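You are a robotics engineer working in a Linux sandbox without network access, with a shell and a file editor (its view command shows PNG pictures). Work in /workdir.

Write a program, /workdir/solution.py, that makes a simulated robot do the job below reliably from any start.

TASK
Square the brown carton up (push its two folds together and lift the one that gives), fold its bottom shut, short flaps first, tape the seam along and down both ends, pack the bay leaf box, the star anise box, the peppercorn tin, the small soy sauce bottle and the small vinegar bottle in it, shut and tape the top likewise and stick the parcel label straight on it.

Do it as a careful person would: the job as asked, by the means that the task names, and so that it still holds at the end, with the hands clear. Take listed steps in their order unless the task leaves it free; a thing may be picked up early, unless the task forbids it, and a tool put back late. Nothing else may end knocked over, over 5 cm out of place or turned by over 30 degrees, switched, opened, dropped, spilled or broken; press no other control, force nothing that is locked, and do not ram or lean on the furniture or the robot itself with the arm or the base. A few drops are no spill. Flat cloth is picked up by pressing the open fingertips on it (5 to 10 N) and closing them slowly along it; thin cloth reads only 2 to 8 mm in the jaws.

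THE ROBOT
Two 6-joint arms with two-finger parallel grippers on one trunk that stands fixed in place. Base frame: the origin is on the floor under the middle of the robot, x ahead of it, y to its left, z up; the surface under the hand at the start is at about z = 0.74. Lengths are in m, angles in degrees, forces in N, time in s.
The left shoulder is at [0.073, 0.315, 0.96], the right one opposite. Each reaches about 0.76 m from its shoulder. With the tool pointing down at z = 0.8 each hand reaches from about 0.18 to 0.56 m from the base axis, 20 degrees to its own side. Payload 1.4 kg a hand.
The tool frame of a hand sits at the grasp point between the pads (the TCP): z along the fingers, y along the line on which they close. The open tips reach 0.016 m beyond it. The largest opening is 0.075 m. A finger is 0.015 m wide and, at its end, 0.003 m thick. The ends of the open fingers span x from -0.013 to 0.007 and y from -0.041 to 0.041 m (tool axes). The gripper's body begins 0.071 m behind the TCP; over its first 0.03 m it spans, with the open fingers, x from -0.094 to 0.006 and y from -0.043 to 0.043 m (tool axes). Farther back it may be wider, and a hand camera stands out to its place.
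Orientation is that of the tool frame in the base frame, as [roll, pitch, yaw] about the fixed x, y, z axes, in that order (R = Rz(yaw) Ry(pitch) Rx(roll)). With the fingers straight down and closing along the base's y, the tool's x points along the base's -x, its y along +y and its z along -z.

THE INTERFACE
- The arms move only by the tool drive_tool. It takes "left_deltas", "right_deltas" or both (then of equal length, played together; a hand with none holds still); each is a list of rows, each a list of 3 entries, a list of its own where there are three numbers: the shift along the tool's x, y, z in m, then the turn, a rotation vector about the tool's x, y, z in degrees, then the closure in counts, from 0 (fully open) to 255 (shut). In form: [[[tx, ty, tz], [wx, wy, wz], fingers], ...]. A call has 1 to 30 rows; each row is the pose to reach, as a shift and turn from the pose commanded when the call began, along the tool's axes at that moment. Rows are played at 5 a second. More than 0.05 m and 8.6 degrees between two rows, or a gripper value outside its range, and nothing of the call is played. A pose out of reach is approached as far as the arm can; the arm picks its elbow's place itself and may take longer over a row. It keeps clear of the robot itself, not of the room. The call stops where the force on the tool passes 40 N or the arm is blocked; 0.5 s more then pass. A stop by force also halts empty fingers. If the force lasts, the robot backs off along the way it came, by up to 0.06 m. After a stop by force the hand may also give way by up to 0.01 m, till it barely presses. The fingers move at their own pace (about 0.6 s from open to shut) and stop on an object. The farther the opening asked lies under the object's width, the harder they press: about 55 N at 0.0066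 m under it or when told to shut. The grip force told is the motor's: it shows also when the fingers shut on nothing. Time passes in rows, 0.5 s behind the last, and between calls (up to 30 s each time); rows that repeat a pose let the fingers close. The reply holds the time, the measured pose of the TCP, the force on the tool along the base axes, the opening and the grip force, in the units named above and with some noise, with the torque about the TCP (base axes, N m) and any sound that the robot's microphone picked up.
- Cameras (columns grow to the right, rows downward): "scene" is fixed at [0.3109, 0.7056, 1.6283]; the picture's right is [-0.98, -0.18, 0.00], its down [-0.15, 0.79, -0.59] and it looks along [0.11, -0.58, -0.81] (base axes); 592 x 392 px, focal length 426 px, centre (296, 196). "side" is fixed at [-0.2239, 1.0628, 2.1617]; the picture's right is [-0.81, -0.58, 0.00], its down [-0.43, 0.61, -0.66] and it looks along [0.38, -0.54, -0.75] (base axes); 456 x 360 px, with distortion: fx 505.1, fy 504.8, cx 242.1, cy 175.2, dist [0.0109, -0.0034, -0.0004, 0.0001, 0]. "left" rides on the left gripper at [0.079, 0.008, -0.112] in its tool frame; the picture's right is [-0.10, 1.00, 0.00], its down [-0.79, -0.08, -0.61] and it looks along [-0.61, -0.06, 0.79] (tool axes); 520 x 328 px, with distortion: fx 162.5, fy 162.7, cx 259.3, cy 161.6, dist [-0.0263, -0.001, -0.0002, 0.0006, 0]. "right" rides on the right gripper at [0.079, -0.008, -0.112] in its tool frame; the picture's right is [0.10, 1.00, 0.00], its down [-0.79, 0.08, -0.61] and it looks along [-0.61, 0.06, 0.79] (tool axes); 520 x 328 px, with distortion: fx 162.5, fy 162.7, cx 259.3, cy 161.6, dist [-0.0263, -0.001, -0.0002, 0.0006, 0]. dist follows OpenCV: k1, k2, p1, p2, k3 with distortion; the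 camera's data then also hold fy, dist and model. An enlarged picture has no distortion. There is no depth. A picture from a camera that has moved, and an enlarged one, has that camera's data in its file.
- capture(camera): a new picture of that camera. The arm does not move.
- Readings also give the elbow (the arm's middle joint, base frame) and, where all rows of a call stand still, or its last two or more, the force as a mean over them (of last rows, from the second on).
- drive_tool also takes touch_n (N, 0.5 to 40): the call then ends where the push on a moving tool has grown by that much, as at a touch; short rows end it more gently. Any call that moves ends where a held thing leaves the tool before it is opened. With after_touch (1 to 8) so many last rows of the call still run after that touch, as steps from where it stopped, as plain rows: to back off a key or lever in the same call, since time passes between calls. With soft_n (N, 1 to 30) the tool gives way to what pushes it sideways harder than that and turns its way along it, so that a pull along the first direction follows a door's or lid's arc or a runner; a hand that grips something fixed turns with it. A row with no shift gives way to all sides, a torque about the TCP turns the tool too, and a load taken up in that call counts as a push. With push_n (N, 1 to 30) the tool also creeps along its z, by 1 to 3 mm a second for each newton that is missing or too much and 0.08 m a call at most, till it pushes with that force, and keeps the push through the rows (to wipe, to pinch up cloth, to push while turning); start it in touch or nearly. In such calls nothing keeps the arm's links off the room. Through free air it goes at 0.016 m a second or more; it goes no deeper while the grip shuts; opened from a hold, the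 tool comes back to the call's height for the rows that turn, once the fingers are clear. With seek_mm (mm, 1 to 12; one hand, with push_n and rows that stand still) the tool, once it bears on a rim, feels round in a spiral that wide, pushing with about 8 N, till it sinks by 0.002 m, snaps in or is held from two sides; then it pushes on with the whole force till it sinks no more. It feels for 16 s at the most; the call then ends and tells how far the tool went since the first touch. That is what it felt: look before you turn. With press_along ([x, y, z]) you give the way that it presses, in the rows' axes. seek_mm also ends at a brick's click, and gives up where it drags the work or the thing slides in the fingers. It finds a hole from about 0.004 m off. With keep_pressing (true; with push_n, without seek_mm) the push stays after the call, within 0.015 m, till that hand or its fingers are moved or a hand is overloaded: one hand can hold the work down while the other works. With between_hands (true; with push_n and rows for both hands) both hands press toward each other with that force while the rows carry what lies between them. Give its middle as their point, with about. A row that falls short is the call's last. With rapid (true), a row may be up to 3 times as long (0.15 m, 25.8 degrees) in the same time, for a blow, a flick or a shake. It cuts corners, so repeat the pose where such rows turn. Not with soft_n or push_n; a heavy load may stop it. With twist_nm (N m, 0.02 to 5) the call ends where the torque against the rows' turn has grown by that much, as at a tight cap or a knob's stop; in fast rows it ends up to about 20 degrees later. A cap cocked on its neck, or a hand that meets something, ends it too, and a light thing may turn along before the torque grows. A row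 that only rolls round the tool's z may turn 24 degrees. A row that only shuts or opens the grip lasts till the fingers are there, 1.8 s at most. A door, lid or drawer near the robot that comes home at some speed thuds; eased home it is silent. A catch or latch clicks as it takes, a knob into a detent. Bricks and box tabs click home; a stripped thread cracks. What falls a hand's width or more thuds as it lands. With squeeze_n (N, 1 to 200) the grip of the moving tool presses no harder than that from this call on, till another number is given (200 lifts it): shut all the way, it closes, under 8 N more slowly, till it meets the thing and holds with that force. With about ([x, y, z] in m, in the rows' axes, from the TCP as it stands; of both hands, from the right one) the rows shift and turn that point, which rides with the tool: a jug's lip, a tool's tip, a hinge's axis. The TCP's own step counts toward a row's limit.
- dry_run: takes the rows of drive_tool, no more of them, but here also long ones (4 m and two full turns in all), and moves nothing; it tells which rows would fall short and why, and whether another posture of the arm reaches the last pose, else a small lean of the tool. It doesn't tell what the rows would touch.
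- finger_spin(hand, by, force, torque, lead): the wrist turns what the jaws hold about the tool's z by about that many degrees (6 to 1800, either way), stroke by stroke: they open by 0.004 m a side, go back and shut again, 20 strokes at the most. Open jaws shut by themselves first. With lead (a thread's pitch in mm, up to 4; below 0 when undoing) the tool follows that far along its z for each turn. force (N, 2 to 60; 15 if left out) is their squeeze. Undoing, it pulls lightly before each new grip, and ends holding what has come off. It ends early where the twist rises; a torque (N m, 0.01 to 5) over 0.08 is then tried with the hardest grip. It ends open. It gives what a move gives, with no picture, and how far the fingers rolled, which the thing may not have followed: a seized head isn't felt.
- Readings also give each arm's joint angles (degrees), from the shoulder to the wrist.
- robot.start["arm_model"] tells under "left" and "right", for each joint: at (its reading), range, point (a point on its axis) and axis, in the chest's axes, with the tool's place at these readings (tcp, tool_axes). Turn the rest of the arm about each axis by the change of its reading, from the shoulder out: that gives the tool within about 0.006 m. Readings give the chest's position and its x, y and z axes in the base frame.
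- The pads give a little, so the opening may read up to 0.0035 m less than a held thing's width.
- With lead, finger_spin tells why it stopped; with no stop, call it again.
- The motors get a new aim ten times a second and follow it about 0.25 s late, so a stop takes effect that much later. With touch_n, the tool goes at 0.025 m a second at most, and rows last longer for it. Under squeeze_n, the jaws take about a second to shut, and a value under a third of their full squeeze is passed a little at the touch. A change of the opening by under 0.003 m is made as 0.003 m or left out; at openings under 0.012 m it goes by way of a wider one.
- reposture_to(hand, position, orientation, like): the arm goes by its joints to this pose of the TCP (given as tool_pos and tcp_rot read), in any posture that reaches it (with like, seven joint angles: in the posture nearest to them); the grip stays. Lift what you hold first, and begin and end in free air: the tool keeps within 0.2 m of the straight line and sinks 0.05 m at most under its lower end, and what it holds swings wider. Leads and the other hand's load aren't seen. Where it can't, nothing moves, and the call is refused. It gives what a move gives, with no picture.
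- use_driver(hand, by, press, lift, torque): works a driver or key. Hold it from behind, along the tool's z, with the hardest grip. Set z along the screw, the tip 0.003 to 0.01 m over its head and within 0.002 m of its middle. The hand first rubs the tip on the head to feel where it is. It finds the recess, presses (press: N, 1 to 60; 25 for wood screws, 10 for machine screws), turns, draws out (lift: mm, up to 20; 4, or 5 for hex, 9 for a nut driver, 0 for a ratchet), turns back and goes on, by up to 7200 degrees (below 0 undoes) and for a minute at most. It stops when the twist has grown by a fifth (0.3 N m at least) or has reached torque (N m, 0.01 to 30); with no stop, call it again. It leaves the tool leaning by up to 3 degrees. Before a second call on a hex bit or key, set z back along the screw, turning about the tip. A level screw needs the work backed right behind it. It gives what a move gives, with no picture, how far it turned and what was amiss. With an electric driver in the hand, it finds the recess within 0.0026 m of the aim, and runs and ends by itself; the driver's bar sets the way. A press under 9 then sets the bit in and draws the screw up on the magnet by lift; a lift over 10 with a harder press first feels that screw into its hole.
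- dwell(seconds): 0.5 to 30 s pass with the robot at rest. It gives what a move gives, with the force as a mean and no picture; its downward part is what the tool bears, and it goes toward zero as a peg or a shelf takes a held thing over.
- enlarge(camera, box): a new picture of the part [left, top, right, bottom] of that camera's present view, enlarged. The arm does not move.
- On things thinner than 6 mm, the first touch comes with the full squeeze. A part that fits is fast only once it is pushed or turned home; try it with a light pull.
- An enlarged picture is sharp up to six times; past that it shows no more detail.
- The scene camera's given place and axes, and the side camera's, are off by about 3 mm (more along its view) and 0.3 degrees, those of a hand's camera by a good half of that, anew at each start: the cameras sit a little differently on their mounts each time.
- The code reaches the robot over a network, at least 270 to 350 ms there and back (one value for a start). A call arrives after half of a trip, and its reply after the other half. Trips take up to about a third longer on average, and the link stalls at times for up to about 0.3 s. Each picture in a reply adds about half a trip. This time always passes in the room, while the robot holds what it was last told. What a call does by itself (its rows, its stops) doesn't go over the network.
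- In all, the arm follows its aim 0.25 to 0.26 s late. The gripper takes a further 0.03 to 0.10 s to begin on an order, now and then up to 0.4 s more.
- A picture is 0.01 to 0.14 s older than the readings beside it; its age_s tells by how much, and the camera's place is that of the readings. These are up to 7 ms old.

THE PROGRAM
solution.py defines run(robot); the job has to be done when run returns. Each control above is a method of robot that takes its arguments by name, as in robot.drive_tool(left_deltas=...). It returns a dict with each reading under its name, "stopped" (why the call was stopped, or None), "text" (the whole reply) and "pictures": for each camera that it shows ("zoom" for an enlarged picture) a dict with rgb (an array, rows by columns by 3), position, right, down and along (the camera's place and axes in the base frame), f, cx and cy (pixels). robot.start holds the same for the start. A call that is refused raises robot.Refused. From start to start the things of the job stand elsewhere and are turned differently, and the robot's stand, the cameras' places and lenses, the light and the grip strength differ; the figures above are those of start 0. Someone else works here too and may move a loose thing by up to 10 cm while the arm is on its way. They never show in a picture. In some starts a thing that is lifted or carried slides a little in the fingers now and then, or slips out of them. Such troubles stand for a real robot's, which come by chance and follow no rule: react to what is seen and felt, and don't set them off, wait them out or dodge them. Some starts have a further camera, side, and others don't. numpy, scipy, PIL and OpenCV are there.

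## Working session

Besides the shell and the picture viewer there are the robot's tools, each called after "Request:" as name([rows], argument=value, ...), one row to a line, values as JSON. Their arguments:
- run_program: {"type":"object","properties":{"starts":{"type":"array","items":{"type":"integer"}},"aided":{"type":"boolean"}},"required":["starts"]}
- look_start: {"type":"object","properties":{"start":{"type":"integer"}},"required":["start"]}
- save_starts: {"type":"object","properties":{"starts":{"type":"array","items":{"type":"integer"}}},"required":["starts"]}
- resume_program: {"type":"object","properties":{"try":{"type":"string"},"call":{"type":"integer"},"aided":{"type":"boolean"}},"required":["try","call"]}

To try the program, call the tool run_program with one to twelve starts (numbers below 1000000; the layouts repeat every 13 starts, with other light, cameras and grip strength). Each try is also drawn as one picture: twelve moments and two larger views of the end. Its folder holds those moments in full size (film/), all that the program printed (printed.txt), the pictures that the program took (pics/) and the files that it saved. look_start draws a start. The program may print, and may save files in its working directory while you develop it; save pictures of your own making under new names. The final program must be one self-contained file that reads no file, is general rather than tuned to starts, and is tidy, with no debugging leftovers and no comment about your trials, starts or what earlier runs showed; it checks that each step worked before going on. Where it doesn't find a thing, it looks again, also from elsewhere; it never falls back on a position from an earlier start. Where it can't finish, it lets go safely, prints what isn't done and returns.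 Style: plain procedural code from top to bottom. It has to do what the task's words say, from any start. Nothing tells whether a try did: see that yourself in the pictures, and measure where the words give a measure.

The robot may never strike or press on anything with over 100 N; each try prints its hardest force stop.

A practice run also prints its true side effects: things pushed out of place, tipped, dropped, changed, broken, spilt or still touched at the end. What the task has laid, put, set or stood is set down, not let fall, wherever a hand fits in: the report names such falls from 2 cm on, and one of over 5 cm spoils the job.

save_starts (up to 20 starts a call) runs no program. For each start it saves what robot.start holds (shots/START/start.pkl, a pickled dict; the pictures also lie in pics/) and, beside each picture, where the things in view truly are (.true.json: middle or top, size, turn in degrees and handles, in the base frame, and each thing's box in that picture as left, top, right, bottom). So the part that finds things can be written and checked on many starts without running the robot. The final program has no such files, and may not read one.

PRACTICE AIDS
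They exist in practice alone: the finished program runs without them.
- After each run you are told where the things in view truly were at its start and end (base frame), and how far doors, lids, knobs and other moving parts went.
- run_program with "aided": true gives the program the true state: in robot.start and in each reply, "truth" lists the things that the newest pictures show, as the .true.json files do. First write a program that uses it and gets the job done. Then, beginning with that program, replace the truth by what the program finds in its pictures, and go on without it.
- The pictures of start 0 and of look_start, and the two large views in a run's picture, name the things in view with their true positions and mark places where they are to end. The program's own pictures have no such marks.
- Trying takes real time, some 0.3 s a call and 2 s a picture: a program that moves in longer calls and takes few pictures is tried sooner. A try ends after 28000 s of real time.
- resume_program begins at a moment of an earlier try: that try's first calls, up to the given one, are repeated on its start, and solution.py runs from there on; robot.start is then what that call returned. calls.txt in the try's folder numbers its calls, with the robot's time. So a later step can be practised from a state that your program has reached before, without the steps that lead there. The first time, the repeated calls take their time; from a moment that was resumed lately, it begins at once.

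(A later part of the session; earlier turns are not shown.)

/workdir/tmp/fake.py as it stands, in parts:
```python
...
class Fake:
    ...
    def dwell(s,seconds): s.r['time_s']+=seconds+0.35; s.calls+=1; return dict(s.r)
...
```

```bash
cd /workdir; cat new/m_pack.py new/n_label.py new/z_run.py; cat dev/dev.py
```

```text
# ---------------------------------------------------------------- packing

PAD, FLOOR = np.array([-0.004, 0.0, 0.006]), CARD - HALF[2]
HOLDS = {"bay leaf box": (0.022, 0.048, 14), "star anise box": (0.029, 0.045, 14), "peppercorn tin": (0.044, 0.05, 20),
         "small soy sauce bottle": (0.078, 0.025, 25), "small vinegar bottle": (0.078, 0.025, 25)}


def good_grip(name, lean, along=0.0, tilt=0.0):
    """The tool's pose in the frame of one of the goods, closing across it and leaning toward its -y."""
    return tip_at([0, along, HOLDS[name][0] - GOODS[name]["size"][2] / 2], rot(Y, tilt) @ leaning(-90, lean), PAD)


def slots():
    """For each of the goods its pose in the carton as it is let go, and the grip that gets it there.

    All keep out of the left end, which the short flap there swings through."""
    def by_reach(*names):
        return sorted(names, key=lambda name: np.linalg.norm((S["things"][name][:3, 3] - ARM["left"]["point"][0])[:2]) if name in S["things"] else 0)

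    (lower, upper), (near, far), places = by_reach(*list(GOODS)[:2]), by_reach(*list(GOODS)[3:]), {}
    for name, x, y, z, tilt, lean in (("peppercorn tin", -0.04, -0.072, 0, 17, 43), (near, 0.025, 0.016, -CARD, -4, -7), (lower, 0.031, None, 0, -14, 40),
                                      (far, -0.03, 0.008, -CARD, 6, -4), (upper, 0.029, None, GOODS[lower]["size"][2], -12, 40)):
        size = GOODS[name]["size"]
        middle = y or max(-0.067, size[1] / 2 + 0.009 - HALF[1])
        P = pose([x, middle, FLOOR + z + size[0] / 2 * sin(abs(tilt))], rot(Y, tilt)) @ pose(size[2] / 2 * UP)
        places[name] = P, good_grip(name, lean, 0 if y else -0.067 - middle)
    return places


def entry(P, grip):
    """Poses of the tool from over the flaps down to a slot; a steep hand leans more while it is high up, where the wrist would be at its end."""
    T, rise = P @ grip, ON_FLAPS + 0.025 - P[2, 3] + np.linalg.norm(grip[:3, 3]) / 2 + 0.02
    more = max(0, 24 + math.degrees(math.asin(grip[1, 2])))
    return [tip_at(apply(T, PAD) + height * UP, rot(X, -more * ramp(height, 0.07, rise)) @ T[:3, :3], PAD) for height in (rise, 0.75 * rise, 0.5 * rise, 0.25 * rise, 0.012, 0.003, 0)]


def good_balls(name):
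    x, y, z = GOODS[name]["size"] / 2
    return np.array([[0, b * (y - x), c * max(z - x, 0), 1.15 * x] for b in (-1, 1) for c in (-1, 1)])


def ways_to_take(name, grips):
    """The frames that one of the goods can be given where it stands, each with each of the grips, and the room that the hand has for them."""
    T = S["things"][name]
    frames = np.repeat(T @ pose(NONE, rot(UP, np.arange(0.0, 360, 10 if GOODS[name]["round"] else 180))), len(grips), 0)
    grips = np.tile(grips, (len(frames) // len(grips), 1, 1))
    blocks = room(name)
    score = np.min([ease("left", moved(frames @ grips, above * UP), blocks, (), HOLDS[name][1] + 0.02) for above in (0, 0.04, 0.09)], 0)
    return frames, grips, score


def any_grips(name):
    grips = np.array([good_grip(name, lean, along, tilt) for lean in range(-10, 56, 5) for along in ([0] if GOODS[name]["round"] else (-0.012, 0, 0.012)) for tilt in (0, -14, 14)])
    return grips, 1.2 * np.abs(grips[:, 2, 1])


def take_good(name, grips, flaws):
    """Grips one of the goods with the best of some grips and lifts it; returns that grip."""
    _, wide, squeeze = HOLDS[name]
    for _ in range(5):
        frames, options, score = ways_to_take(name, grips)
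        k = (np.minimum(score, 0.75) + 0.1 * score - np.resize(flaws, len(score))).argmax()
        log("  take", name, "score", score[k].round(2), "tool", (frames[k] @ options[k])[:3, 2])  #dbg
        travel("left", moved(frames[k] @ options[k], 0.085 * UP), room(), WIDE)
        if not look_again(name, ["left"]):
            continue
        now = S["things"][name]
        T = pose(now[:3, 3], rot(UP, 0 if GOODS[name]["round"] else wrap(yaw_of(now) - yaw_of(frames[k]), 180)) @ frames[k][:3, :3]) @ options[k]
        S["opening"]["left"] = min(wide + 0.024, WIDE)
        go("left", moved(T, 0.035 * UP), step=0.015)
        settle("left", moved(T, 0.035 * UP))
        go("left", moved(told("left"), -0.035 * UP), step=0.01)
        settle("left", T, 3)
        jaws("left", 0.0, squeeze_n=squeeze)
        log("  took", width("left"), mm(tip_of("left") - apply(T, TIP)))  #dbg
        if -0.006 < width("left") - wide < 0.009:
            S["things"].pop(name)
            S["load"]["left"] = carried(inv(options[k]), good_balls(name))
            go("left", moved(T, 0.01 * UP), moved(T, 0.1 * UP), step=0.02)
            return options[k]
        jaws("left", min(wide + 0.024, WIDE))
        go("left", moved(T, 0.09 * UP), step=0.02)
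    raise Trouble(f"the {name} could not be gripped")


def put_good(name, P, way):
    """Takes what the left hand holds along a way of tool poses to the pose P, lets it go and comes back."""
    for T in way[:1] + way[:-1]:
        miss = servo({"left": effort(T)}, 0.015)["left"]
        if np.abs(miss).max() > 0.005: log("  down", mm(T[2, 3] - way[-1][2, 3]), mm(miss), width("left"))  #dbg
    servo({"left": effort(way[-1], -1.5 * UP, free=UP)})
    log("  put", mm(tip_of("left") - apply(way[-1], TIP)), width("left"))  #dbg
    jaws("left", width("left") + 0.01)
    S["load"]["left"], S["things"][name] = None, pose(P[:3, 3], rot(UP, yaw_of(P)))
    for T in way[-3::-1]:
        servo({"left": effort(T)}, 0.02)


def staging_place(name, grips):
    """A free place on the table where one of the goods can be both put down and taken with these grips."""
    size, blocks = GOODS[name]["size"], room() + [block(S["things"]["tray"], [-0.095, -0.155, -0.012], [0.095, 0.155, 0.02])]
    P = flat_poses(lattice((S["edges"][0] + 0.06, -0.1), (0.58, 0.68), 0.025, np.arange(0, 360, 15)), TABLE + size[2] / 2)
    score = (gaps(P[:, :3, 3], blocks[1:]) - size[1] / 2) / 0.04
    for grip, above in itertools.product(grips, (0, 0.1)):
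        P, score = P[score > 0.3], score[score > 0.3]
        score = np.minimum(score, ease("left", moved(P @ grip, above * UP), blocks[:-1], (), WIDE))
    return P[score.argmax()]


def pack_good(name, P, grip):
    if ways_to_take(name, grip[None])[2].max() < 0.45:
        first = take_good(name, *any_grips(name))
        aside = staging_place(name, [first, grip])
        log("  staging", mm(aside[:2, 3]))  #dbg
        way = [moved(aside @ first, height * UP) for height in (0.09, 0.04, 0.012, 0.003, 0)]
        travel("left", way[0], room())
        put_good(name, aside, way)
    take_good(name, grip[None], [0])
    for _ in range(4):
        travel("left", S["things"]["carton"] @ entry(P, grip)[0], room())
        if find_carton(["left"]):
            break
    put_good(name, S["things"]["carton"] @ P, [S["things"]["carton"] @ T for T in entry(P, grip)])
    shot(name, "left"); log("  in", name, mm(apply(inv(true_carton()), D["recent"][name]["centre"] + D["shift"]) - P[:3, 3]) if name in D["recent"] else "", truth_line())  #dbg


def next_good(places):
    """Of the goods still to be packed, the one that is freest to take; the upper box waits for the lower."""
    lowest_box = min(GOODS, key=lambda name: places[name][0][2, 3] if name in places and not GOODS[name]["round"] else 9)
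    ready = [name for name in places if GOODS[name]["round"] or name == lowest_box]
    scores = [max(min(ways_to_take(name, places[name][1][None])[2].max(), 0.7), min(ways_to_take(name, any_grips(name)[0])[2].max(), 0.7) - 0.25) for name in ready]
    return ready[np.argmax(scores)]


def pack():
    travel("right", rest_pose("right"), room())
    places = slots()
    while places:
        name = next_good(places)
        pack_good(name, *places.pop(name))
    for name in GOODS:
        S["things"].pop(name)
    travel("left", rest_pose("left"), room())


def packing_place():
    """Where the open carton can be packed without being in the way of the goods, and both its short flaps can be gripped."""
    places, blocks = slots(), room("carton", *GOODS)
    takes = [frames @ grips for name in places if name in S["things"] for frames, grips, _ in [ways_to_take(name, np.array([good_grip(name, lean) for lean in (10, 25, 40)]))]]

    def further(B):
        return min([ease("left", T, blocks + [block(B, [-ON_SIDE, -END, -0.1], [ON_SIDE, END, ON_FLAPS])], (), WIDE, spare=0.03).max() for T in takes] + [1])

    needs = [("left", entry(P, grip)[k], HOLDS[name][1] + 0.01, None) for name, (P, grip) in places.items() for k in (-1, 2, 0)]
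    return best_place(needs + SLIDING_NEEDS, ON_BOTTOM, np.arange(10, 81, 10), further)[0]


# ---------------------------------------------------------------- the label

LABEL_SPOT = pose([-0.038, 0, TOP], rot(UP, 180))
LABEL_BALLS = np.array([[x, y, -0.02 - y / 3, 0.02] for x in (-0.025, 0.025) for y in (-0.03, 0, 0.03)])
DABS = np.array([tip_at(NONE, leaning(way, tilt, roll)) for way in (90, -90) for tilt in (10, 20, 30) for roll in (90, -90)])


def label_grip(skew, flip, tilt):
    """The tool's pose, in the label's frame, for pinching its free end."""
    return tip_at([0.025 * sin(skew), -0.045 - 0.004 * sin(skew) ** 2, 0], leaning(90 + skew, 90 - tilt, 90 * flip))


def label_options():
    """Ways to pinch the label on its feeder, as (skew, flip, tilt), with the room for each."""
    options = np.array([(skew, flip, tilt) for skew in range(-90, 91, 15) for flip in (1, -1) for tilt in (8, 16, 24, 32, 40)])
    T = S["things"]["label"] @ np.array([label_grip(*option) for option in options])
    return options, np.min([ease("right", one, room("label"), (), 0.03) for one in (T, backed(T, 0.05), moved(T, 0.06 * UP))], 0)


def laying(option, height=0.0):
    return moved(LABEL_SPOT @ label_grip(*option[:2], 26), (height + 0.004) * UP)


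def label_flaws(options):
    return np.abs(options[:, 0]) / 500 + np.maximum(options[:, 2] - 20, 0) / 100


def sliding(B, then):
    return [B @ pose(PIVOT)] + line(B @ pose(PIVOT), then @ pose(PIVOT), 0.02, 5.0)


def labelling_place(B, nip_choice):
    """A place off the gun's home where the right hand can lay the label on the carton."""
    options, score = label_options()
    score = np.minimum(score, 0.7) - label_flaws(options)
    options = options[score > score.max() - 0.08]
    needs = [("right", np.array([laying(option, height) for option in options]), 0.012, None) for height in (0, 0.07)]
    needs += [(hand, pose(PIVOT) @ nip_choice[hand][0], WIDE, None) for hand in HANDS]

    def further(then):
        return min(*[score.max() for score in nip_scores(nip_choice, sliding(B, then)).values()], 0.75) - np.dot(apart(B, then), [0.25, 0.0008])

    return best_place(needs, ON_BOTTOM, np.arange(40, 141, 10), further, 0.025, [block(S["gun's home"], [-0.19, -0.08, -0.03], [0.16, 0.07, 0.1])])[0]


def shift_carton():
    find_carton()
    S["things"]["carton"] = carry(labelling_place, sliding)
    log("  shifted", truth_line("shifted"))  #dbg
    for hand in HANDS:
        travel(hand, rest_pose(hand), room())


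def label_on(T, least=0.25):
    """The label's pose if the half away from its free end lies flat near the pose T, else None."""
    found, score = find(glance(T[:3, 3], 0.12), HALF_LABEL_PROBES, T[2, 3], T[:2, 3] - 0.04, T[:2, 3] + 0.04, yaw_of(T) + np.arange(-24, 25, 6), 0.008)
    log("  label on", mm((inv(T) @ found)[:2, 3]), round(yaw_of(inv(T) @ found), 1), round(score, 2), true_miss("label", found))  #dbg
    return found if score > least else None


def take_label():
    """Pinches the label's free end and peels it off the feeder; returns how it is pinched."""
    for _ in range(5):
        options, score = label_options()
        for height in (0, 0.07):
            score = np.minimum(score, ease("right", S["things"]["carton"] @ np.array([laying(option, height) for option in options]), room("carton"), (), 0.012))
        k = (np.minimum(score, 0.7) - label_flaws(options)).argmax()
        grip = label_grip(*options[k])
        log("  label grip", options[k], score[k].round(2))  #dbg
        travel("right", backed(S["things"]["label"] @ grip, 0.055), room(), 0.03)
        stayed = look_again("label", ["right"])
        L = S["things"]["feeder"] = S["things"]["label"]
        if not stayed:
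            continue
        go("right", backed(L @ grip, 0.035), step=0.012)
        settle("right", backed(L @ grip, 0.035), 3)
        go("right", told("right") @ pose([0, 0, 0.035]), step=0.01)
        settle("right", L @ grip, 3)
        jaws("right", 0.0, squeeze_n=40)
        go("right", *[moved(told("right"), up * UP - back * L[:3, 1]) for up, back in ((0.02, 0.008), (0.09, 0.02))], step=0.008)
        S["load"]["right"] = carried(inv(grip), LABEL_BALLS)
        travel("right", S["things"]["carton"] @ laying(options[k], 0.085), room("label"))
        if label_on(L, 0.45) is None:
            S["things"].pop("label")
            return options[k]
        S["load"]["right"] = None
    raise Trouble("the label could not be taken")


def lay_label(option):
    """Lowers the label on its spot, shifts it there until it lies straight, and draws the fingers from under it."""
    if not find_carton():
        travel("right", S["things"]["carton"] @ laying(option, 0.085), room())
    B = held = S["things"]["carton"]
    for height in (0.085, 0.06, 0.04, 0.025, 0.012, 0.004, 0.0):
        servo({"right": effort(B @ laying(option, height))})
    for _ in range(4):
        lies = label_on(B @ LABEL_SPOT)
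        if lies is None:
            raise Trouble("the label is not on the carton")
        distance, angle = apart(lies, B @ LABEL_SPOT)
        if distance < 0.006 and angle < 3.5:
            break
        held = B @ LABEL_SPOT @ inv(lies) @ held
        for height in (0.015, 0.015, 0.004, 0.0):
            servo({"right": effort(held @ laying(option, height))})
    jaws("right", 0.012)
    S["load"]["right"], T = None, told("right")
    out = -unit(T[:3, 2] * (X + Y))
    go("right", moved(T, 0.028 * out), moved(T, 0.045 * out + 0.045 * UP), step=0.006)


def press_label():
    """Presses the label on with the fingertips, from its middle outward; rubbing would drag the carton."""
    L = S["things"]["carton"] @ LABEL_SPOT
    corners = [L @ pose([x, y, z]) @ DABS for x in (-0.026, 0.026) for y in (-0.05, 0.05) for z in (0, 0.05)]
    score = np.array([np.min([ease(hand, T, room("carton")) for T in corners], 0) for hand in HANDS])
    h, k = np.unravel_index(score.argmax(), score.shape)
    hand, dab = HANDS[h], DABS[k]
    log("  dab", hand, k, score[h, k].round(2))  #dbg
    travel(OTHER[hand], rest_pose(OTHER[hand]), room())
    travel(hand, L @ pose(0.045 * UP) @ dab, room(), 0.0)
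    for x in (0, 0.026, -0.026):
        for y in (0, 0.016, 0.033, 0.049, -0.016, -0.033, -0.049):
            over, down = L @ pose([x, y, 0.01]) @ dab, L @ pose([x, y, 0]) @ dab
            servo({hand: effort(over)}, 0.02)
            play({hand: [moved(T, S["trim"][hand]) for T in [down] + [pushing(hand, down, -7 * UP)] * 3 + [over]]})
    go(hand, moved(told(hand), 0.04 * UP))
    travel(hand, rest_pose(hand), room())


def stick_label():
    lay_label(take_label())
    press_label()
    lies = label_on(S["things"]["carton"] @ LABEL_SPOT)
    shot("labelled", "scene", radius=0.14)  #dbg
    if lies is None or apart(lies, S["things"]["carton"] @ LABEL_SPOT)[1] > 8:
        raise Trouble("the label does not lie straight on the carton")
# ---------------------------------------------------------------- the job

STEPS = [
    ("look at the table", survey),
    ("lay the tape gun ready", park_gun),
    ("square the carton up", square_up),
    ("stand the carton on its top flaps", lambda: stand_up(ON_FLAPS)),
    ("fold its bottom flaps", lambda: fold_flaps(ON_FLAPS)),
    ("tape its bottom", tape_seam),
    ("turn it over", turn_over),
    ("pack the goods", pack),
    ("fold its top flaps", lambda: fold_flaps(ON_BOTTOM)),
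    ("tape its top", tape_seam),
    ("move it off the tape gun's place", shift_carton),
    ("stick the label on", stick_label),
    ("put the tape gun back", return_gun),
]


def let_go():
    pass


def run(robot):
    begin(robot)
    for n, (what, step) in enumerate(STEPS):
        if skip(n):  #dbg
            continue  #dbg
        try:
            step()
        except (Trouble, robot.Refused) as trouble:
            failed(trouble)  #dbg
            print(f"Stopped: {trouble}. Not done: " + "; ".join(what for what, _ in STEPS[n:]) + ".")
            let_go()
            return
        checkpoint(n)  #dbg
    print("The carton is packed, taped and labelled.")
# ---------------------------------------------------------------- development only
import pickle, copy, os, time, traceback
np.set_printoptions(precision=3, suppress=True, linewidth=220)
LOG = open("log.txt", "w"); SHOTS = []; D = dict(truth={}, fresh={}, shift=np.zeros(3), n=0, kept=[])
def mm(v): return np.round(np.asarray(v) * 1000).astype(int) if np.ndim(v) else round(v * 1000)
def log(*a):
    print(" ".join(" ".join(str(x) for x in a).split()).replace("[ ", "["), file=LOG, flush=True)
def said(): return " ".join(l for l in S["reply"]["text"].split("\n") if not l.startswith(("left", "right", "chest", "time")))
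def after_call(paths):
    s = said()
    if s and s not in ("heard: rip",) and "roll_to" not in [f.name for f in traceback.extract_stack()]: log("   said", S["reply"]["time_s"], s[:200])
    if "out of reach" in S["reply"]["text"]:
        log("   REACH", [l[:420] for l in S["reply"]["text"].split("\n") if "reach" in l], [(inverse(READ[h], S["sent"][h]).round(), inverse(READ[h], read_pose(h)).round()) for h in paths])
    D["rips"] = D.get("rips", 0) + s.count("rip")
def note(reply):
    D["fresh"] = {t["name"]: t for t in reply.get("truth") or []}; D["truth"].update(D["fresh"]); D["recent"] = {**D.get("recent", {}), **D["fresh"]}
def after_look(reply, picture): note(reply)
def aided(): return bool(D["truth"])
TRUE_NAMES = {"gun": "red tape gun", "label": "parcel label", "carton": "brown carton"}
def true_miss(name, T):
    t = D["truth"].get(TRUE_NAMES.get(name, name))
    if not t: return ""
    e = T[:2, 3] - t["centre"][:2]
    if name == "carton" and not S["upper"]: D["shift"] = np.r_[e, 0]
    return f"miss {mm(e)} {wrap(yaw_of(T) - t['yaw'] - 90 * (name == 'carton')):.0f}"
def keep(tag, im):
    im = cv2.resize(np.ascontiguousarray(im[..., ::-1]), (520, 344), interpolation=cv2.INTER_AREA)
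    cv2.putText(im, tag, (4, 16), cv2.FONT_HERSHEY_SIMPLEX, 0.55, (0, 255, 255), 2); SHOTS.append(im)
    k = (len(SHOTS) - 1) // 9 * 9; ims = SHOTS[k:k + 9]; n = 3 if len(ims) > 4 else 2
    ims = ims + [np.zeros_like(im)] * (-len(ims) % n)
    cv2.imwrite(f"m{k//9}.jpg", np.vstack([np.hstack(ims[i:i + n]) for i in range(0, len(ims), n)]), [1, 88])
def shot(tag, camera=None, place=None, radius=0.2):
    camera = camera or list(S["whole"])[-1]
    camera = camera if camera in HANDS or camera in S["whole"] else "scene"
    place = S["things"]["carton"][:3, 3] + 0.03 * UP if place is None else place
    picture = look(camera, place, radius); keep(tag, picture["rgb"]); return picture
def peek(camera="scene"): note(S["robot"].capture(camera=camera))
def true_carton():
    """The carton's pose from the truth, shifted into the program's own frame; its way up is what the program believes."""
    B, f = S["things"]["carton"], D["recent"]
    t = f.get("brown carton inside")
    if abs(B[2, 2]) > 0.9 and not t and "brown carton" in f:
        t = f["brown carton"]; yaw, mine = t["yaw"] + 90, yaw_of(B)
        xy = min((np.array(t["centre"][:2]) + s * 0.0768 * rot(UP, yaw)[:2, 0] for s in (1, -1)), key=lambda p: np.linalg.norm(p - B[:2, 3]))
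    elif abs(B[2, 2]) > 0.9 and t:
        xy, yaw = np.array(t["top"][:2]), t["yaw"] + 90; mine = yaw_of(B)
    elif abs(B[2, 1]) > 0.9 and "brown carton" in f:
        t = f["brown carton"]; yaw, mine = t["yaw"], yaw_of(B)
        xy = min((np.array(t["centre"][:2]) + s * 0.0768 * rot(UP, yaw)[:2, 0] for s in (1, -1)), key=lambda p: np.linalg.norm(p - B[:2, 3]))
    elif abs(B[2, 0]) > 0.9 and "brown carton" in f:
        t = f["brown carton"]; xy, yaw = np.array(t["centre"][:2]), t["yaw"] + 90; mine = math.degrees(math.atan2(-B[1, 2], -B[0, 2]))
    else: return None
    return pose([*(xy + D["shift"][:2]), B[2, 3]], rot(UP, wrap(yaw - mine, 180)) @ B[:3, :3])
def truth_line(tag=None, camera=None):
    if not (aided() and (CHATTY or tag)): return ""
    D["recent"] = {}
    shot(tag, camera) if tag else peek()
    f = D["recent"]; t = f.get("brown carton inside") or f.get("brown carton"); s = ""
    if t: s = f"c={mm(np.array((t.get('top') or t['centre'])) + D['shift'])} y={t['yaw'] + 90:.0f} t={f.get('brown carton', {}).get('tilt', '')} "
    for n in ("left", "right", "back"):
        if f"brown carton {n} wall" in f: s += f"{n[0]}w={f[f'brown carton {n} wall']['now']:.0f} "; break
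    for end in ("bottom", "top"):
        s += end[0].upper() + ":" + ",".join(f"{n[0]}{f[k]['now']:.0f}" for n in ("left", "right", "front", "back") for k in [f"brown carton {n} {end} flap"] if k in f) + " "
    return s
def record(tag, pictures):
    D["n"] += 1
    pickle.dump(dict(tag=tag, pictures=[{k: v for k, v in p.items() if k != "colours"} for p in pictures], truth=D["recent"], shift=D["shift"], true=true_carton() if aided() and S["upper"] else None, all=D["truth"],
                     S={k: S.get(k) for k in ("things", "upper", "lower", "edges", "wood")}), open(f"rec{D['n']:02d}.pkl", "wb"))
def skip(n):
    if n == 0 and RESUME:
        robot = S["robot"]; state, arm, read, d = pickle.load(open(f"/workdir/runs/{RESUME[0]}/ck{RESUME[1]}.pkl", "rb"))
        S.update(state, robot=robot); ARM.update(arm); READ.update(read); D.update(d, n=0)
    if n == 0 and not RESUME: note(S["robot"].start)
    return bool(RESUME) and n <= RESUME[1] or n > LAST
def checkpoint(n):
    wait(0.5); log(f"CHECK {n} {STEPS[n][0]} t={S['reply']['time_s']} cpu={time.process_time():.0f}")
    pickle.dump(({k: v for k, v in S.items() if k not in ("robot", "last seen in")}, ARM, READ, D), open(f"ck{n}.pkl", "wb"))
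def failed(trouble):
    log("FAILED", trouble, traceback.format_exc().split("\n")[-12:-2:2])
    log("  last:", [l[:260] for l in S["reply"]["text"].split("\n") if "reach" in l or "stop" in l or "joint" in l])
    if "carton" in S["things"]:
        for camera in S["whole"]: shot("failed", camera, radius=0.3)
_load_arms = load_arms
def load_arms(start):
    if RESUME:
        state, arm, read, d = pickle.load(open(f"/workdir/runs/{RESUME[0]}/ck{RESUME[1]}.pkl", "rb")); ARM.update(arm); READ.update(read)
    else: _load_arms(start)
def true_roller():
    if not (aided() and CHATTY): return ""
    D["recent"] = {}; peek(list(S["whole"])[-1]); t = D["recent"].get("red tape gun"); B = true_carton()
    if not t or B is None: return ""
    G = here("right") @ inv(WORKING); c = np.array(t["centre"]); d = np.array(t["handles"][0]) - c
    R = Rot.align_vectors([unit(d), G[:3, 2]], [unit([-0.094, -0.017, 0]), [0, 0, 1]], [100, 1])[0].as_matrix()
    return f"true {mm(apply(inv(B), c + D['shift'] + R @ ROLLER))} box {mm(apply(inv(S['things']['carton']), B[:3, 3])[:2])}"

def carton_seen(pictures, B, clear):
    before = S["things"]["carton"]; T = true_carton() if aided() else None
    miss = "" if T is None else f"miss {mm(B[:2, 3] - T[:2, 3])} {rotvec(B[:3, :3] @ T[:3, :3].T)[2]:.0f}"
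    log("  carton", mm(B[:2, 3]), "moved", mm(B[:2, 3] - before[:2, 3]), round(apart(before, B)[1]), f"sh={S['shear']:.0f}" * bool(abs(S["shear"]) > 2), "fit %.2f %.2f %d" % S["fit"], miss, "" if clear else "UNCLEAR")
    if not clear or S["fit"][0] < 0.17 or S["fit"][1] < 0.22 or T is not None and apart(B, T)[0] > 0.008: record(traceback.extract_stack()[-3].name, pictures)
_glance = glance
def glance(*a, **k):
    D["recent"] = {}
    return _glance(*a, **k)
```

```bash
cd /workdir; cat tmp/fake.py; cat mk.py last.sh; cat tmp/nl.py
```

```text
"""Kinematic run of the whole program: fake.py [-v] layouts..."""
import sys,traceback
exec(open('/workdir/tmp/nl.py').read())
exec(open('/workdir/new/z_run.py').read())
EDGES=pickle.load(open('/workdir/tmp/edges.pkl','rb'))
V='-v' in sys.argv; LOG=[]; D={'recent':{}}
def log(*a):
    s=" ".join(" ".join(str(x) for x in a).split()).replace("[ ","[")
    if V or s.startswith(('place','parking','stand-up','nip room','end grip','take','staging','label grip','dab','travel','carry')): LOG.append(s)
truth_line=said=true_roller=true_miss=lambda *a,**k:''
shot=keep=after_call=carton_seen=after_look=lambda *a,**k:None
pushing=lambda hand,T,*a:T
glance=lambda *a,**k:[]
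bare_spots=lambda *a:0
solve_flaws=lambda *a:1
def fit_carton(p,before,u,l): return before,0.0,True
def search(name,*a,**k): return S['things'][name],True
def label_on(T,least=0.25): return None if least>0.4 else T
def goods_inside(*a): return True
def break_fold(ground,height,force):
    together({"left":[beside_fold("left",0.116,0.002)],"right":[beside_fold("right",-0.255,0.011)]},0.008); return "open",here('left'),here('right')
class Fake:
    Refused=KeyError
    def __init__(s,n):
        s.start=pickle.load(open(f'/workdir/shots/{n}/start.pkl','rb')); s.r=dict(s.start,stopped=None,text='',time_s=0); s.calls=0; s.worst={}
        s.T={h:pose(s.r[h+'_tool_pos'],Rot.from_euler('xyz',s.r[h+'_tcp_rot'],degrees=True).as_matrix()) for h in HANDS}
    def dwell(s,seconds): s.r['time_s']+=seconds+0.35; s.calls+=1; return dict(s.r)
    def drive_tool(s,**k):
        st=[f.name for f in traceback.extract_stack()]; who=[x for x in st if x not in ('drive_tool','play','go','together','servo','settle','jaws','<lambda>','keep_heights','nip')]; who='/'.join(who[-2:] if who[-1] in('travel','pinch','let_flaps_go') else who[-1:])
        P={}
        for h in HANDS:
            rows=k.get(h+'_deltas')
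            if not rows: continue
            P[h]=np.array([s.T[h]@pose(r[0],Rot.from_rotvec(r[1],degrees=True).as_matrix()) for r in rows]); s.T[h]=P[h][-1]; n=len(rows)
            s.r[h+'_tool_pos']=s.T[h][:3,3]; s.r[h+'_tcp_rot']=Rot.from_matrix(s.T[h][:3,:3]).as_euler('xyz',degrees=True)
            w=WIDE*(1-rows[-1][2]/255)
            if 'squeeze_n' in k and w==0:
                f=sys._getframe()
                while f.f_code.co_name not in('take_gun','take_good','pinch','stand_up','take_label'): f=f.f_back
                w={'take_gun':0.0217,'take_label':0}.get(f.f_code.co_name,0.0028) if f.f_code.co_name!='take_good' else HOLDS[f.f_locals['name']][1]
            elif w==0 and 'travel' not in st[-3:] or w==0 and S['load'][h] is not None: w=s.r[h+'_grip_width']
            s.r[h+'_grip_width']=w
        if 'edges' in S:
            but=['carton']*('travel' not in st)+['gun']*('take_gun' in st or 'lay_gun' in st)+['label']*('take_label' in st)
            f=sys._getframe()
            while f:
                if f.f_code.co_name in('take_good','put_good'): but.append(f.f_locals['name'])
                f=f.f_back
            if 'put_good' in st and 'entry' not in st: but+=list(GOODS) if S['upper'] and np.linalg.norm(s.T['left'][:2,3]-S['things']['carton'][:2,3])<0.12 else []
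            bl=room(*but)[1:]
            for h,T in P.items():
                w=s.r[h+'_grip_width']; o=OTHER[h]
                for i in range(0,len(T),2) if o in P else [None]:
                    TT=T if i is None else T[i:i+1]; balls=outline(o,s.T[o] if i is None else P[o][i])
                    e=ease(h,TT,bl,balls,w,None,0.02,0.0); j=e.argmin()
                    if e[j]<s.worst.get(who,(0.3,))[0]: s.worst[who]=(round(float(e[j]),2),h,why(h,TT[j],bl,balls,w).replace('  ',' '))
        s.r['time_s']+=0.2*n+0.85; s.calls+=1; return dict(s.r)
def fake_survey(n):
    TH=lay_things(n); TH['feeder']=TH['label']; S['things'].update(TH); S.update(edges=EDGES[n],upper=None,lower=None,survey=(0,0),whole={})
    t=LAY[n].get('goods tray'); g=[TH[k] for k in GOODS if k in TH]
    S['things']['tray']=placed(*t['centre'][:2],0.752,t['yaw']) if t else placed(*np.mean([x[:2,3] for x in g],0),0.752,yaw_of(g[0]))
    for h in HANDS: travel(h,rest_pose(h),[block(pose(),[0.2,-1,0.6],[1.2,1,0.85])])
if __name__=='__main__':
  for n in [int(a) for a in sys.argv[1:] if a!='-v']:
    S.clear(); R=Fake(n); begin(R); print('== layout',n,[k for k in GOODS if k not in LAY[n]] or '')
    for i,(what,step) in enumerate(STEPS):
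        LOG.clear(); R.worst={}; t0,c0,p0=R.r['time_s'],R.calls,time.process_time()
        try: fake_survey(n) if i==0 else step()
        except Exception as e: print('  CRASH',i,repr(e),traceback.format_exc().split('\n')[-8:-2]); break
        finally:
            import re
            low=[l for l in LOG if V or l.startswith(('staging','travel')) or any(float(x)<0.45 for x in re.findall(r'(?:score |room \[(?:np.float\d+\()?|\), np.float\d+\(|grip \w+ |stand-up.* |dab \w+ \d+ |label grip .*\] )(-?\d\.\d+)',l))]
            if low or R.worst or V: print(f' {i} t={R.r["time_s"]-t0:.0f} n={R.calls-c0} cpu={time.process_time()-p0:.0f}',' | '.join(low))
            for k,v in R.worst.items(): print('     !',k,*v)
#!/usr/bin/env python3
"""mk.py [-r try ckpt] [-l last] [-q] [extra files]  |  mk.py final"""
import sys,glob,re,py_compile
a=sys.argv[1:]; resume=None; last=99; chatty=True; extra=[]
final=a==['final']
while a and not final:
    x=a.pop(0)
    if x=='-r': resume=(glob.glob('/workdir/runs/'+a.pop(0)+'*')[0].split('/')[-1],int(a.pop(0)))
    elif x=='-l': last=int(a.pop(0))
    elif x=='-q': chatty=False
    else: extra.append(x)
src=''.join(open(f).read() for f in sorted(glob.glob('/workdir/new/[a-y]_*.py'))); run=open('/workdir/new/z_run.py').read()
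if final: out=''.join(l for l in (src+run).splitlines(True) if '#dbg' not in l)
else: out=src+f'RESUME={resume!r}; LAST={last}; CHATTY={chatty}\n'+open('/workdir/dev/dev.py').read()+run+''.join(open(f).read() for f in extra)
open('/workdir/solution.py','w').write(out); py_compile.compile('/workdir/solution.py',doraise=True)
if resume:
    t=re.search(rf'CHECK {resume[1]} .* t=([\d.]+)',open(f'/workdir/runs/{resume[0]}/log.txt').read()).group(1)
    print(resume[0],[l.strip() for l in open(f'/workdir/runs/{resume[0]}/calls.txt') if abs(float(l.split()[1])-float(t))<0.11])
#!/bin/bash
# last.sh [run number] : the short log of a run
if [ -n "$1" ]; then d=$(ls -d /workdir/runs/$1*); else d=$(ls -d /workdir/runs/* | sort -V | tail -1); fi
echo $d; grep -v '^roll \[\|^squeeze\|^push \|^down ' $d/log.txt | cut -c1-170; rm -f /workdir/tmp/m?.jpg; cp $d/m*.jpg /workdir/tmp/ 2>/dev/null; tail -n 3 $d/printed.txt | cut -c1-300; date +%T
import glob,pickle,json,sys,time,os
for f in sorted(glob.glob('/workdir/new/[a-y]_*.py')): exec(compile(open(f).read(),f,'exec'))
np.set_printoptions(precision=3,suppress=True,linewidth=220)
log=print
st=pickle.load(open('/workdir/shots/0/start.pkl','rb')); load_arms(st)
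def layout(n):
    D={}
    for f in glob.glob(f'/workdir/shots/{n}/pics/*.true.json'):
        for t in json.load(open(f))['things']: D[t['name']]=t
    if 'brown carton' not in D:
        t=D['brown carton inside']; D['brown carton']=dict(centre=list(np.round(np.array(t['top'])+rot(UP,t['yaw']+90)@[0.044,0,-0.076],3)),yaw=t['yaw'])
    return D
def rawpic(path):
    c=json.load(open(path.replace('.png','.json'))); c={k:(np.array(v) if isinstance(v,list) else v) for k,v in c.items()}
    c['rgb']=cv2.imread(path)[...,::-1].copy(); return c
LAY=pickle.load(open('/workdir/tmp/L.pkl','rb'))
def lay_things(n):
    D=LAY[n]; t=D['brown carton']; C=placed(*t['centre'][:2],TABLE,t['yaw']+90); TH={'carton':C}
    g=D.get('red tape gun'); TH['gun']=placed(*g['centre'][:2],GUN_LYING,g['yaw']) if g else C@placed(0,-0.345,0.029,0)
    l=D['parcel label']; TH['label']=placed(*l['centre'][:2],0.815,l['yaw'])
    TH['board']=pickle.load(open('/workdir/tmp/boards.pkl','rb'))[n]
    for k,gd in GOODS.items():
        if k in D: TH[k]=placed(*D[k]['centre'][:2],0.744+gd['size'][2]/2,D[k]['yaw'])
    return TH
def lay_blocks(TH,but=()):
    bl=[block(pose(),[0.2,-1,0.6],[1.2,1,TABLE]),block(TH['label'],[-0.06,-0.03,-0.075],[0.06,0.087,0.0]),block(TH['label'],[-0.038,-0.057,-0.002],[0.038,0,0.0]),block(TH['board'],[-0.16,-0.21,-0.05],[0.16,0.21,0.003])]
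    bl[-1]=block(TH['board'],[-0.212,0,-0.1],[0.212,0.305,0.003])
    if 'gun' not in but: bl+=gun_blocks(TH['gun'])
    return bl+[block(TH[k],-g['size']/2,g['size']/2) for k,g in GOODS.items() if k in TH and k not in but]
def mm(v): return np.round(np.asarray(v)*1000).astype(int)
def resume(run,n):
    state,arm,read,d=pickle.load(open(glob.glob(f'/workdir/runs/{run}*/ck{n}.pkl')[0],'rb')); S.update(state); ARM.update(arm); READ.update(read)
def why(hand,T,blocks,balls=(),opening=0.0,load=None):
    q,r,links=postures(ARM[hand],T[None]); own=hand_balls(opening)
    if load is not None: own=np.vstack([own,load])
    P=np.vstack([apply(T,own[:,:3]),links[0]]); R=np.r_[own[:,3],LINK_RADII]; out=[]
    for i,b in enumerate(list(blocks)+TRUNK):
        g=gaps(P,[b])-R; out.append((g.min(),f'block{i}',g.argmin()))
    for i,b in enumerate(balls):
        g=np.linalg.norm(P-b[:3],axis=1)-R-b[3]; out.append((g.min(),f'ball{i}',g.argmin()))
    return f"q={q[0].round()} room={r[0]:.0f} "+' '.join(f"{n}:{g*1000:.0f}@{('link%d'%(k-len(own))) if k>=len(own) else mm(own[k,:3])}" for g,n,k in sorted(out)[:3])
```

```bash
cd /workdir; cat > solution.py <<'E'
import time
def run(robot):
    t = time.time()
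    robot.dwell(seconds=25)
    print("wall", round(t) % 10000, round(time.time()) % 10000)
E
./mk.py x/dry.py >/dev/null; cp solution.py tmp/keep_dry.py; cat > solution.py <<'E'
import time
def run(robot):
    t = time.time()
    robot.dwell(seconds=25)
    print("wall", round(t) % 10000, round(time.time()) % 10000)
E
```

```text
(no output)
```

Request:
run_program(starts=[0], aided=true)

```text
start 0: the program ran to its end; ended at 26 s after 1 calls; force stops 0; side effects: none; picture: runs/095_start0/film.png
truly, at the start (base frame, m): brown carton middle [0.419, 0.047, 0.742], turned -91.0 degrees; bay leaf box middle [0.67, 0.404, 0.76], turned 139.0 degrees; brown carton inside top [0.375, 0.048, 0.818], turned -91.0 degrees; star anise box middle [0.585, 0.306, 0.764], turned 139.0 degrees; peppercorn tin middle [0.497, 0.33, 0.772], turned 139.0 degrees; small soy sauce bottle middle [0.633, 0.49, 0.784], turned 139.0 degrees; small vinegar bottle middle [0.564, 0.41, 0.784], turned 139.0 degrees; parcel label middle [0.461, -0.459, 0.815], turned -94.0 degrees; label feeder middle [0.487, -0.461, 0.777], turned -94.0 degrees; red tape gun middle [0.469, -0.287, 0.769], turned -4.0 degrees; brown carton right bottom flap middle [0.33, -0.136, 0.744], turned to -0.0 degrees (shut 90.0, open 0.0); brown carton back bottom flap middle [0.327, -0.101, 0.751], turned to 0.0 degrees (shut 90.0, open 0.0); brown carton back wall middle [0.416, -0.103, 0.751], turned to 178.0 degrees (shut 90.0, open 0.0); brown carton back top flap middle [0.504, -0.105, 0.751], turned to 0.0 degrees (shut 90.0, open 0.0)
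truly, at the end (base frame, m): brown carton middle [0.419, 0.047, 0.742], turned -91.0 degrees; bay leaf box middle [0.67, 0.404, 0.76], turned 139.0 degrees; brown carton inside top [0.375, 0.048, 0.818], turned -91.0 degrees; star anise box middle [0.585, 0.306, 0.764], turned 139.0 degrees; peppercorn tin middle [0.497, 0.33, 0.772], turned 139.0 degrees; small soy sauce bottle middle [0.633, 0.49, 0.784], turned 139.0 degrees; small vinegar bottle middle [0.564, 0.41, 0.784], turned 139.0 degrees; parcel label middle [0.461, -0.459, 0.815], turned -94.0 degrees; label feeder middle [0.487, -0.461, 0.777], turned -94.0 degrees; red tape gun middle [0.469, -0.287, 0.769], turned -4.0 degrees; brown carton right bottom flap middle [0.33, -0.136, 0.744], turned to -0.0 degrees (shut 90.0, open 0.0); brown carton back bottom flap middle [0.327, -0.101, 0.751], turned to 0.0 degrees (shut 90.0, open 0.0); brown carton back wall middle [0.416, -0.103, 0.751], turned to 178.0 degrees (shut 90.0, open 0.0); brown carton back top flap middle [0.504, -0.105, 0.751], turned to 0.0 degrees (shut 90.0, open 0.0)
truly, parts that move: brown carton right bottom flap turns from 90 (shut) to 0 (open) degrees: -0 at the start, -0 to -0 on the way, -0 at the end; brown carton back bottom flap turns from 90 (shut) to 0 (open) degrees: 0 at the start, 0 to 0 on the way, 0 at the end; brown carton back wall turns from 90 (shut) to 0 (open) degrees: 178 at the start, 178 to 178 on the way, 178 at the end; brown carton back top flap turns from 90 (shut) to 0 (open) degrees: 0 at the start, 0 to 0 on the way, 0 at the end
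wall 4062 4085
```

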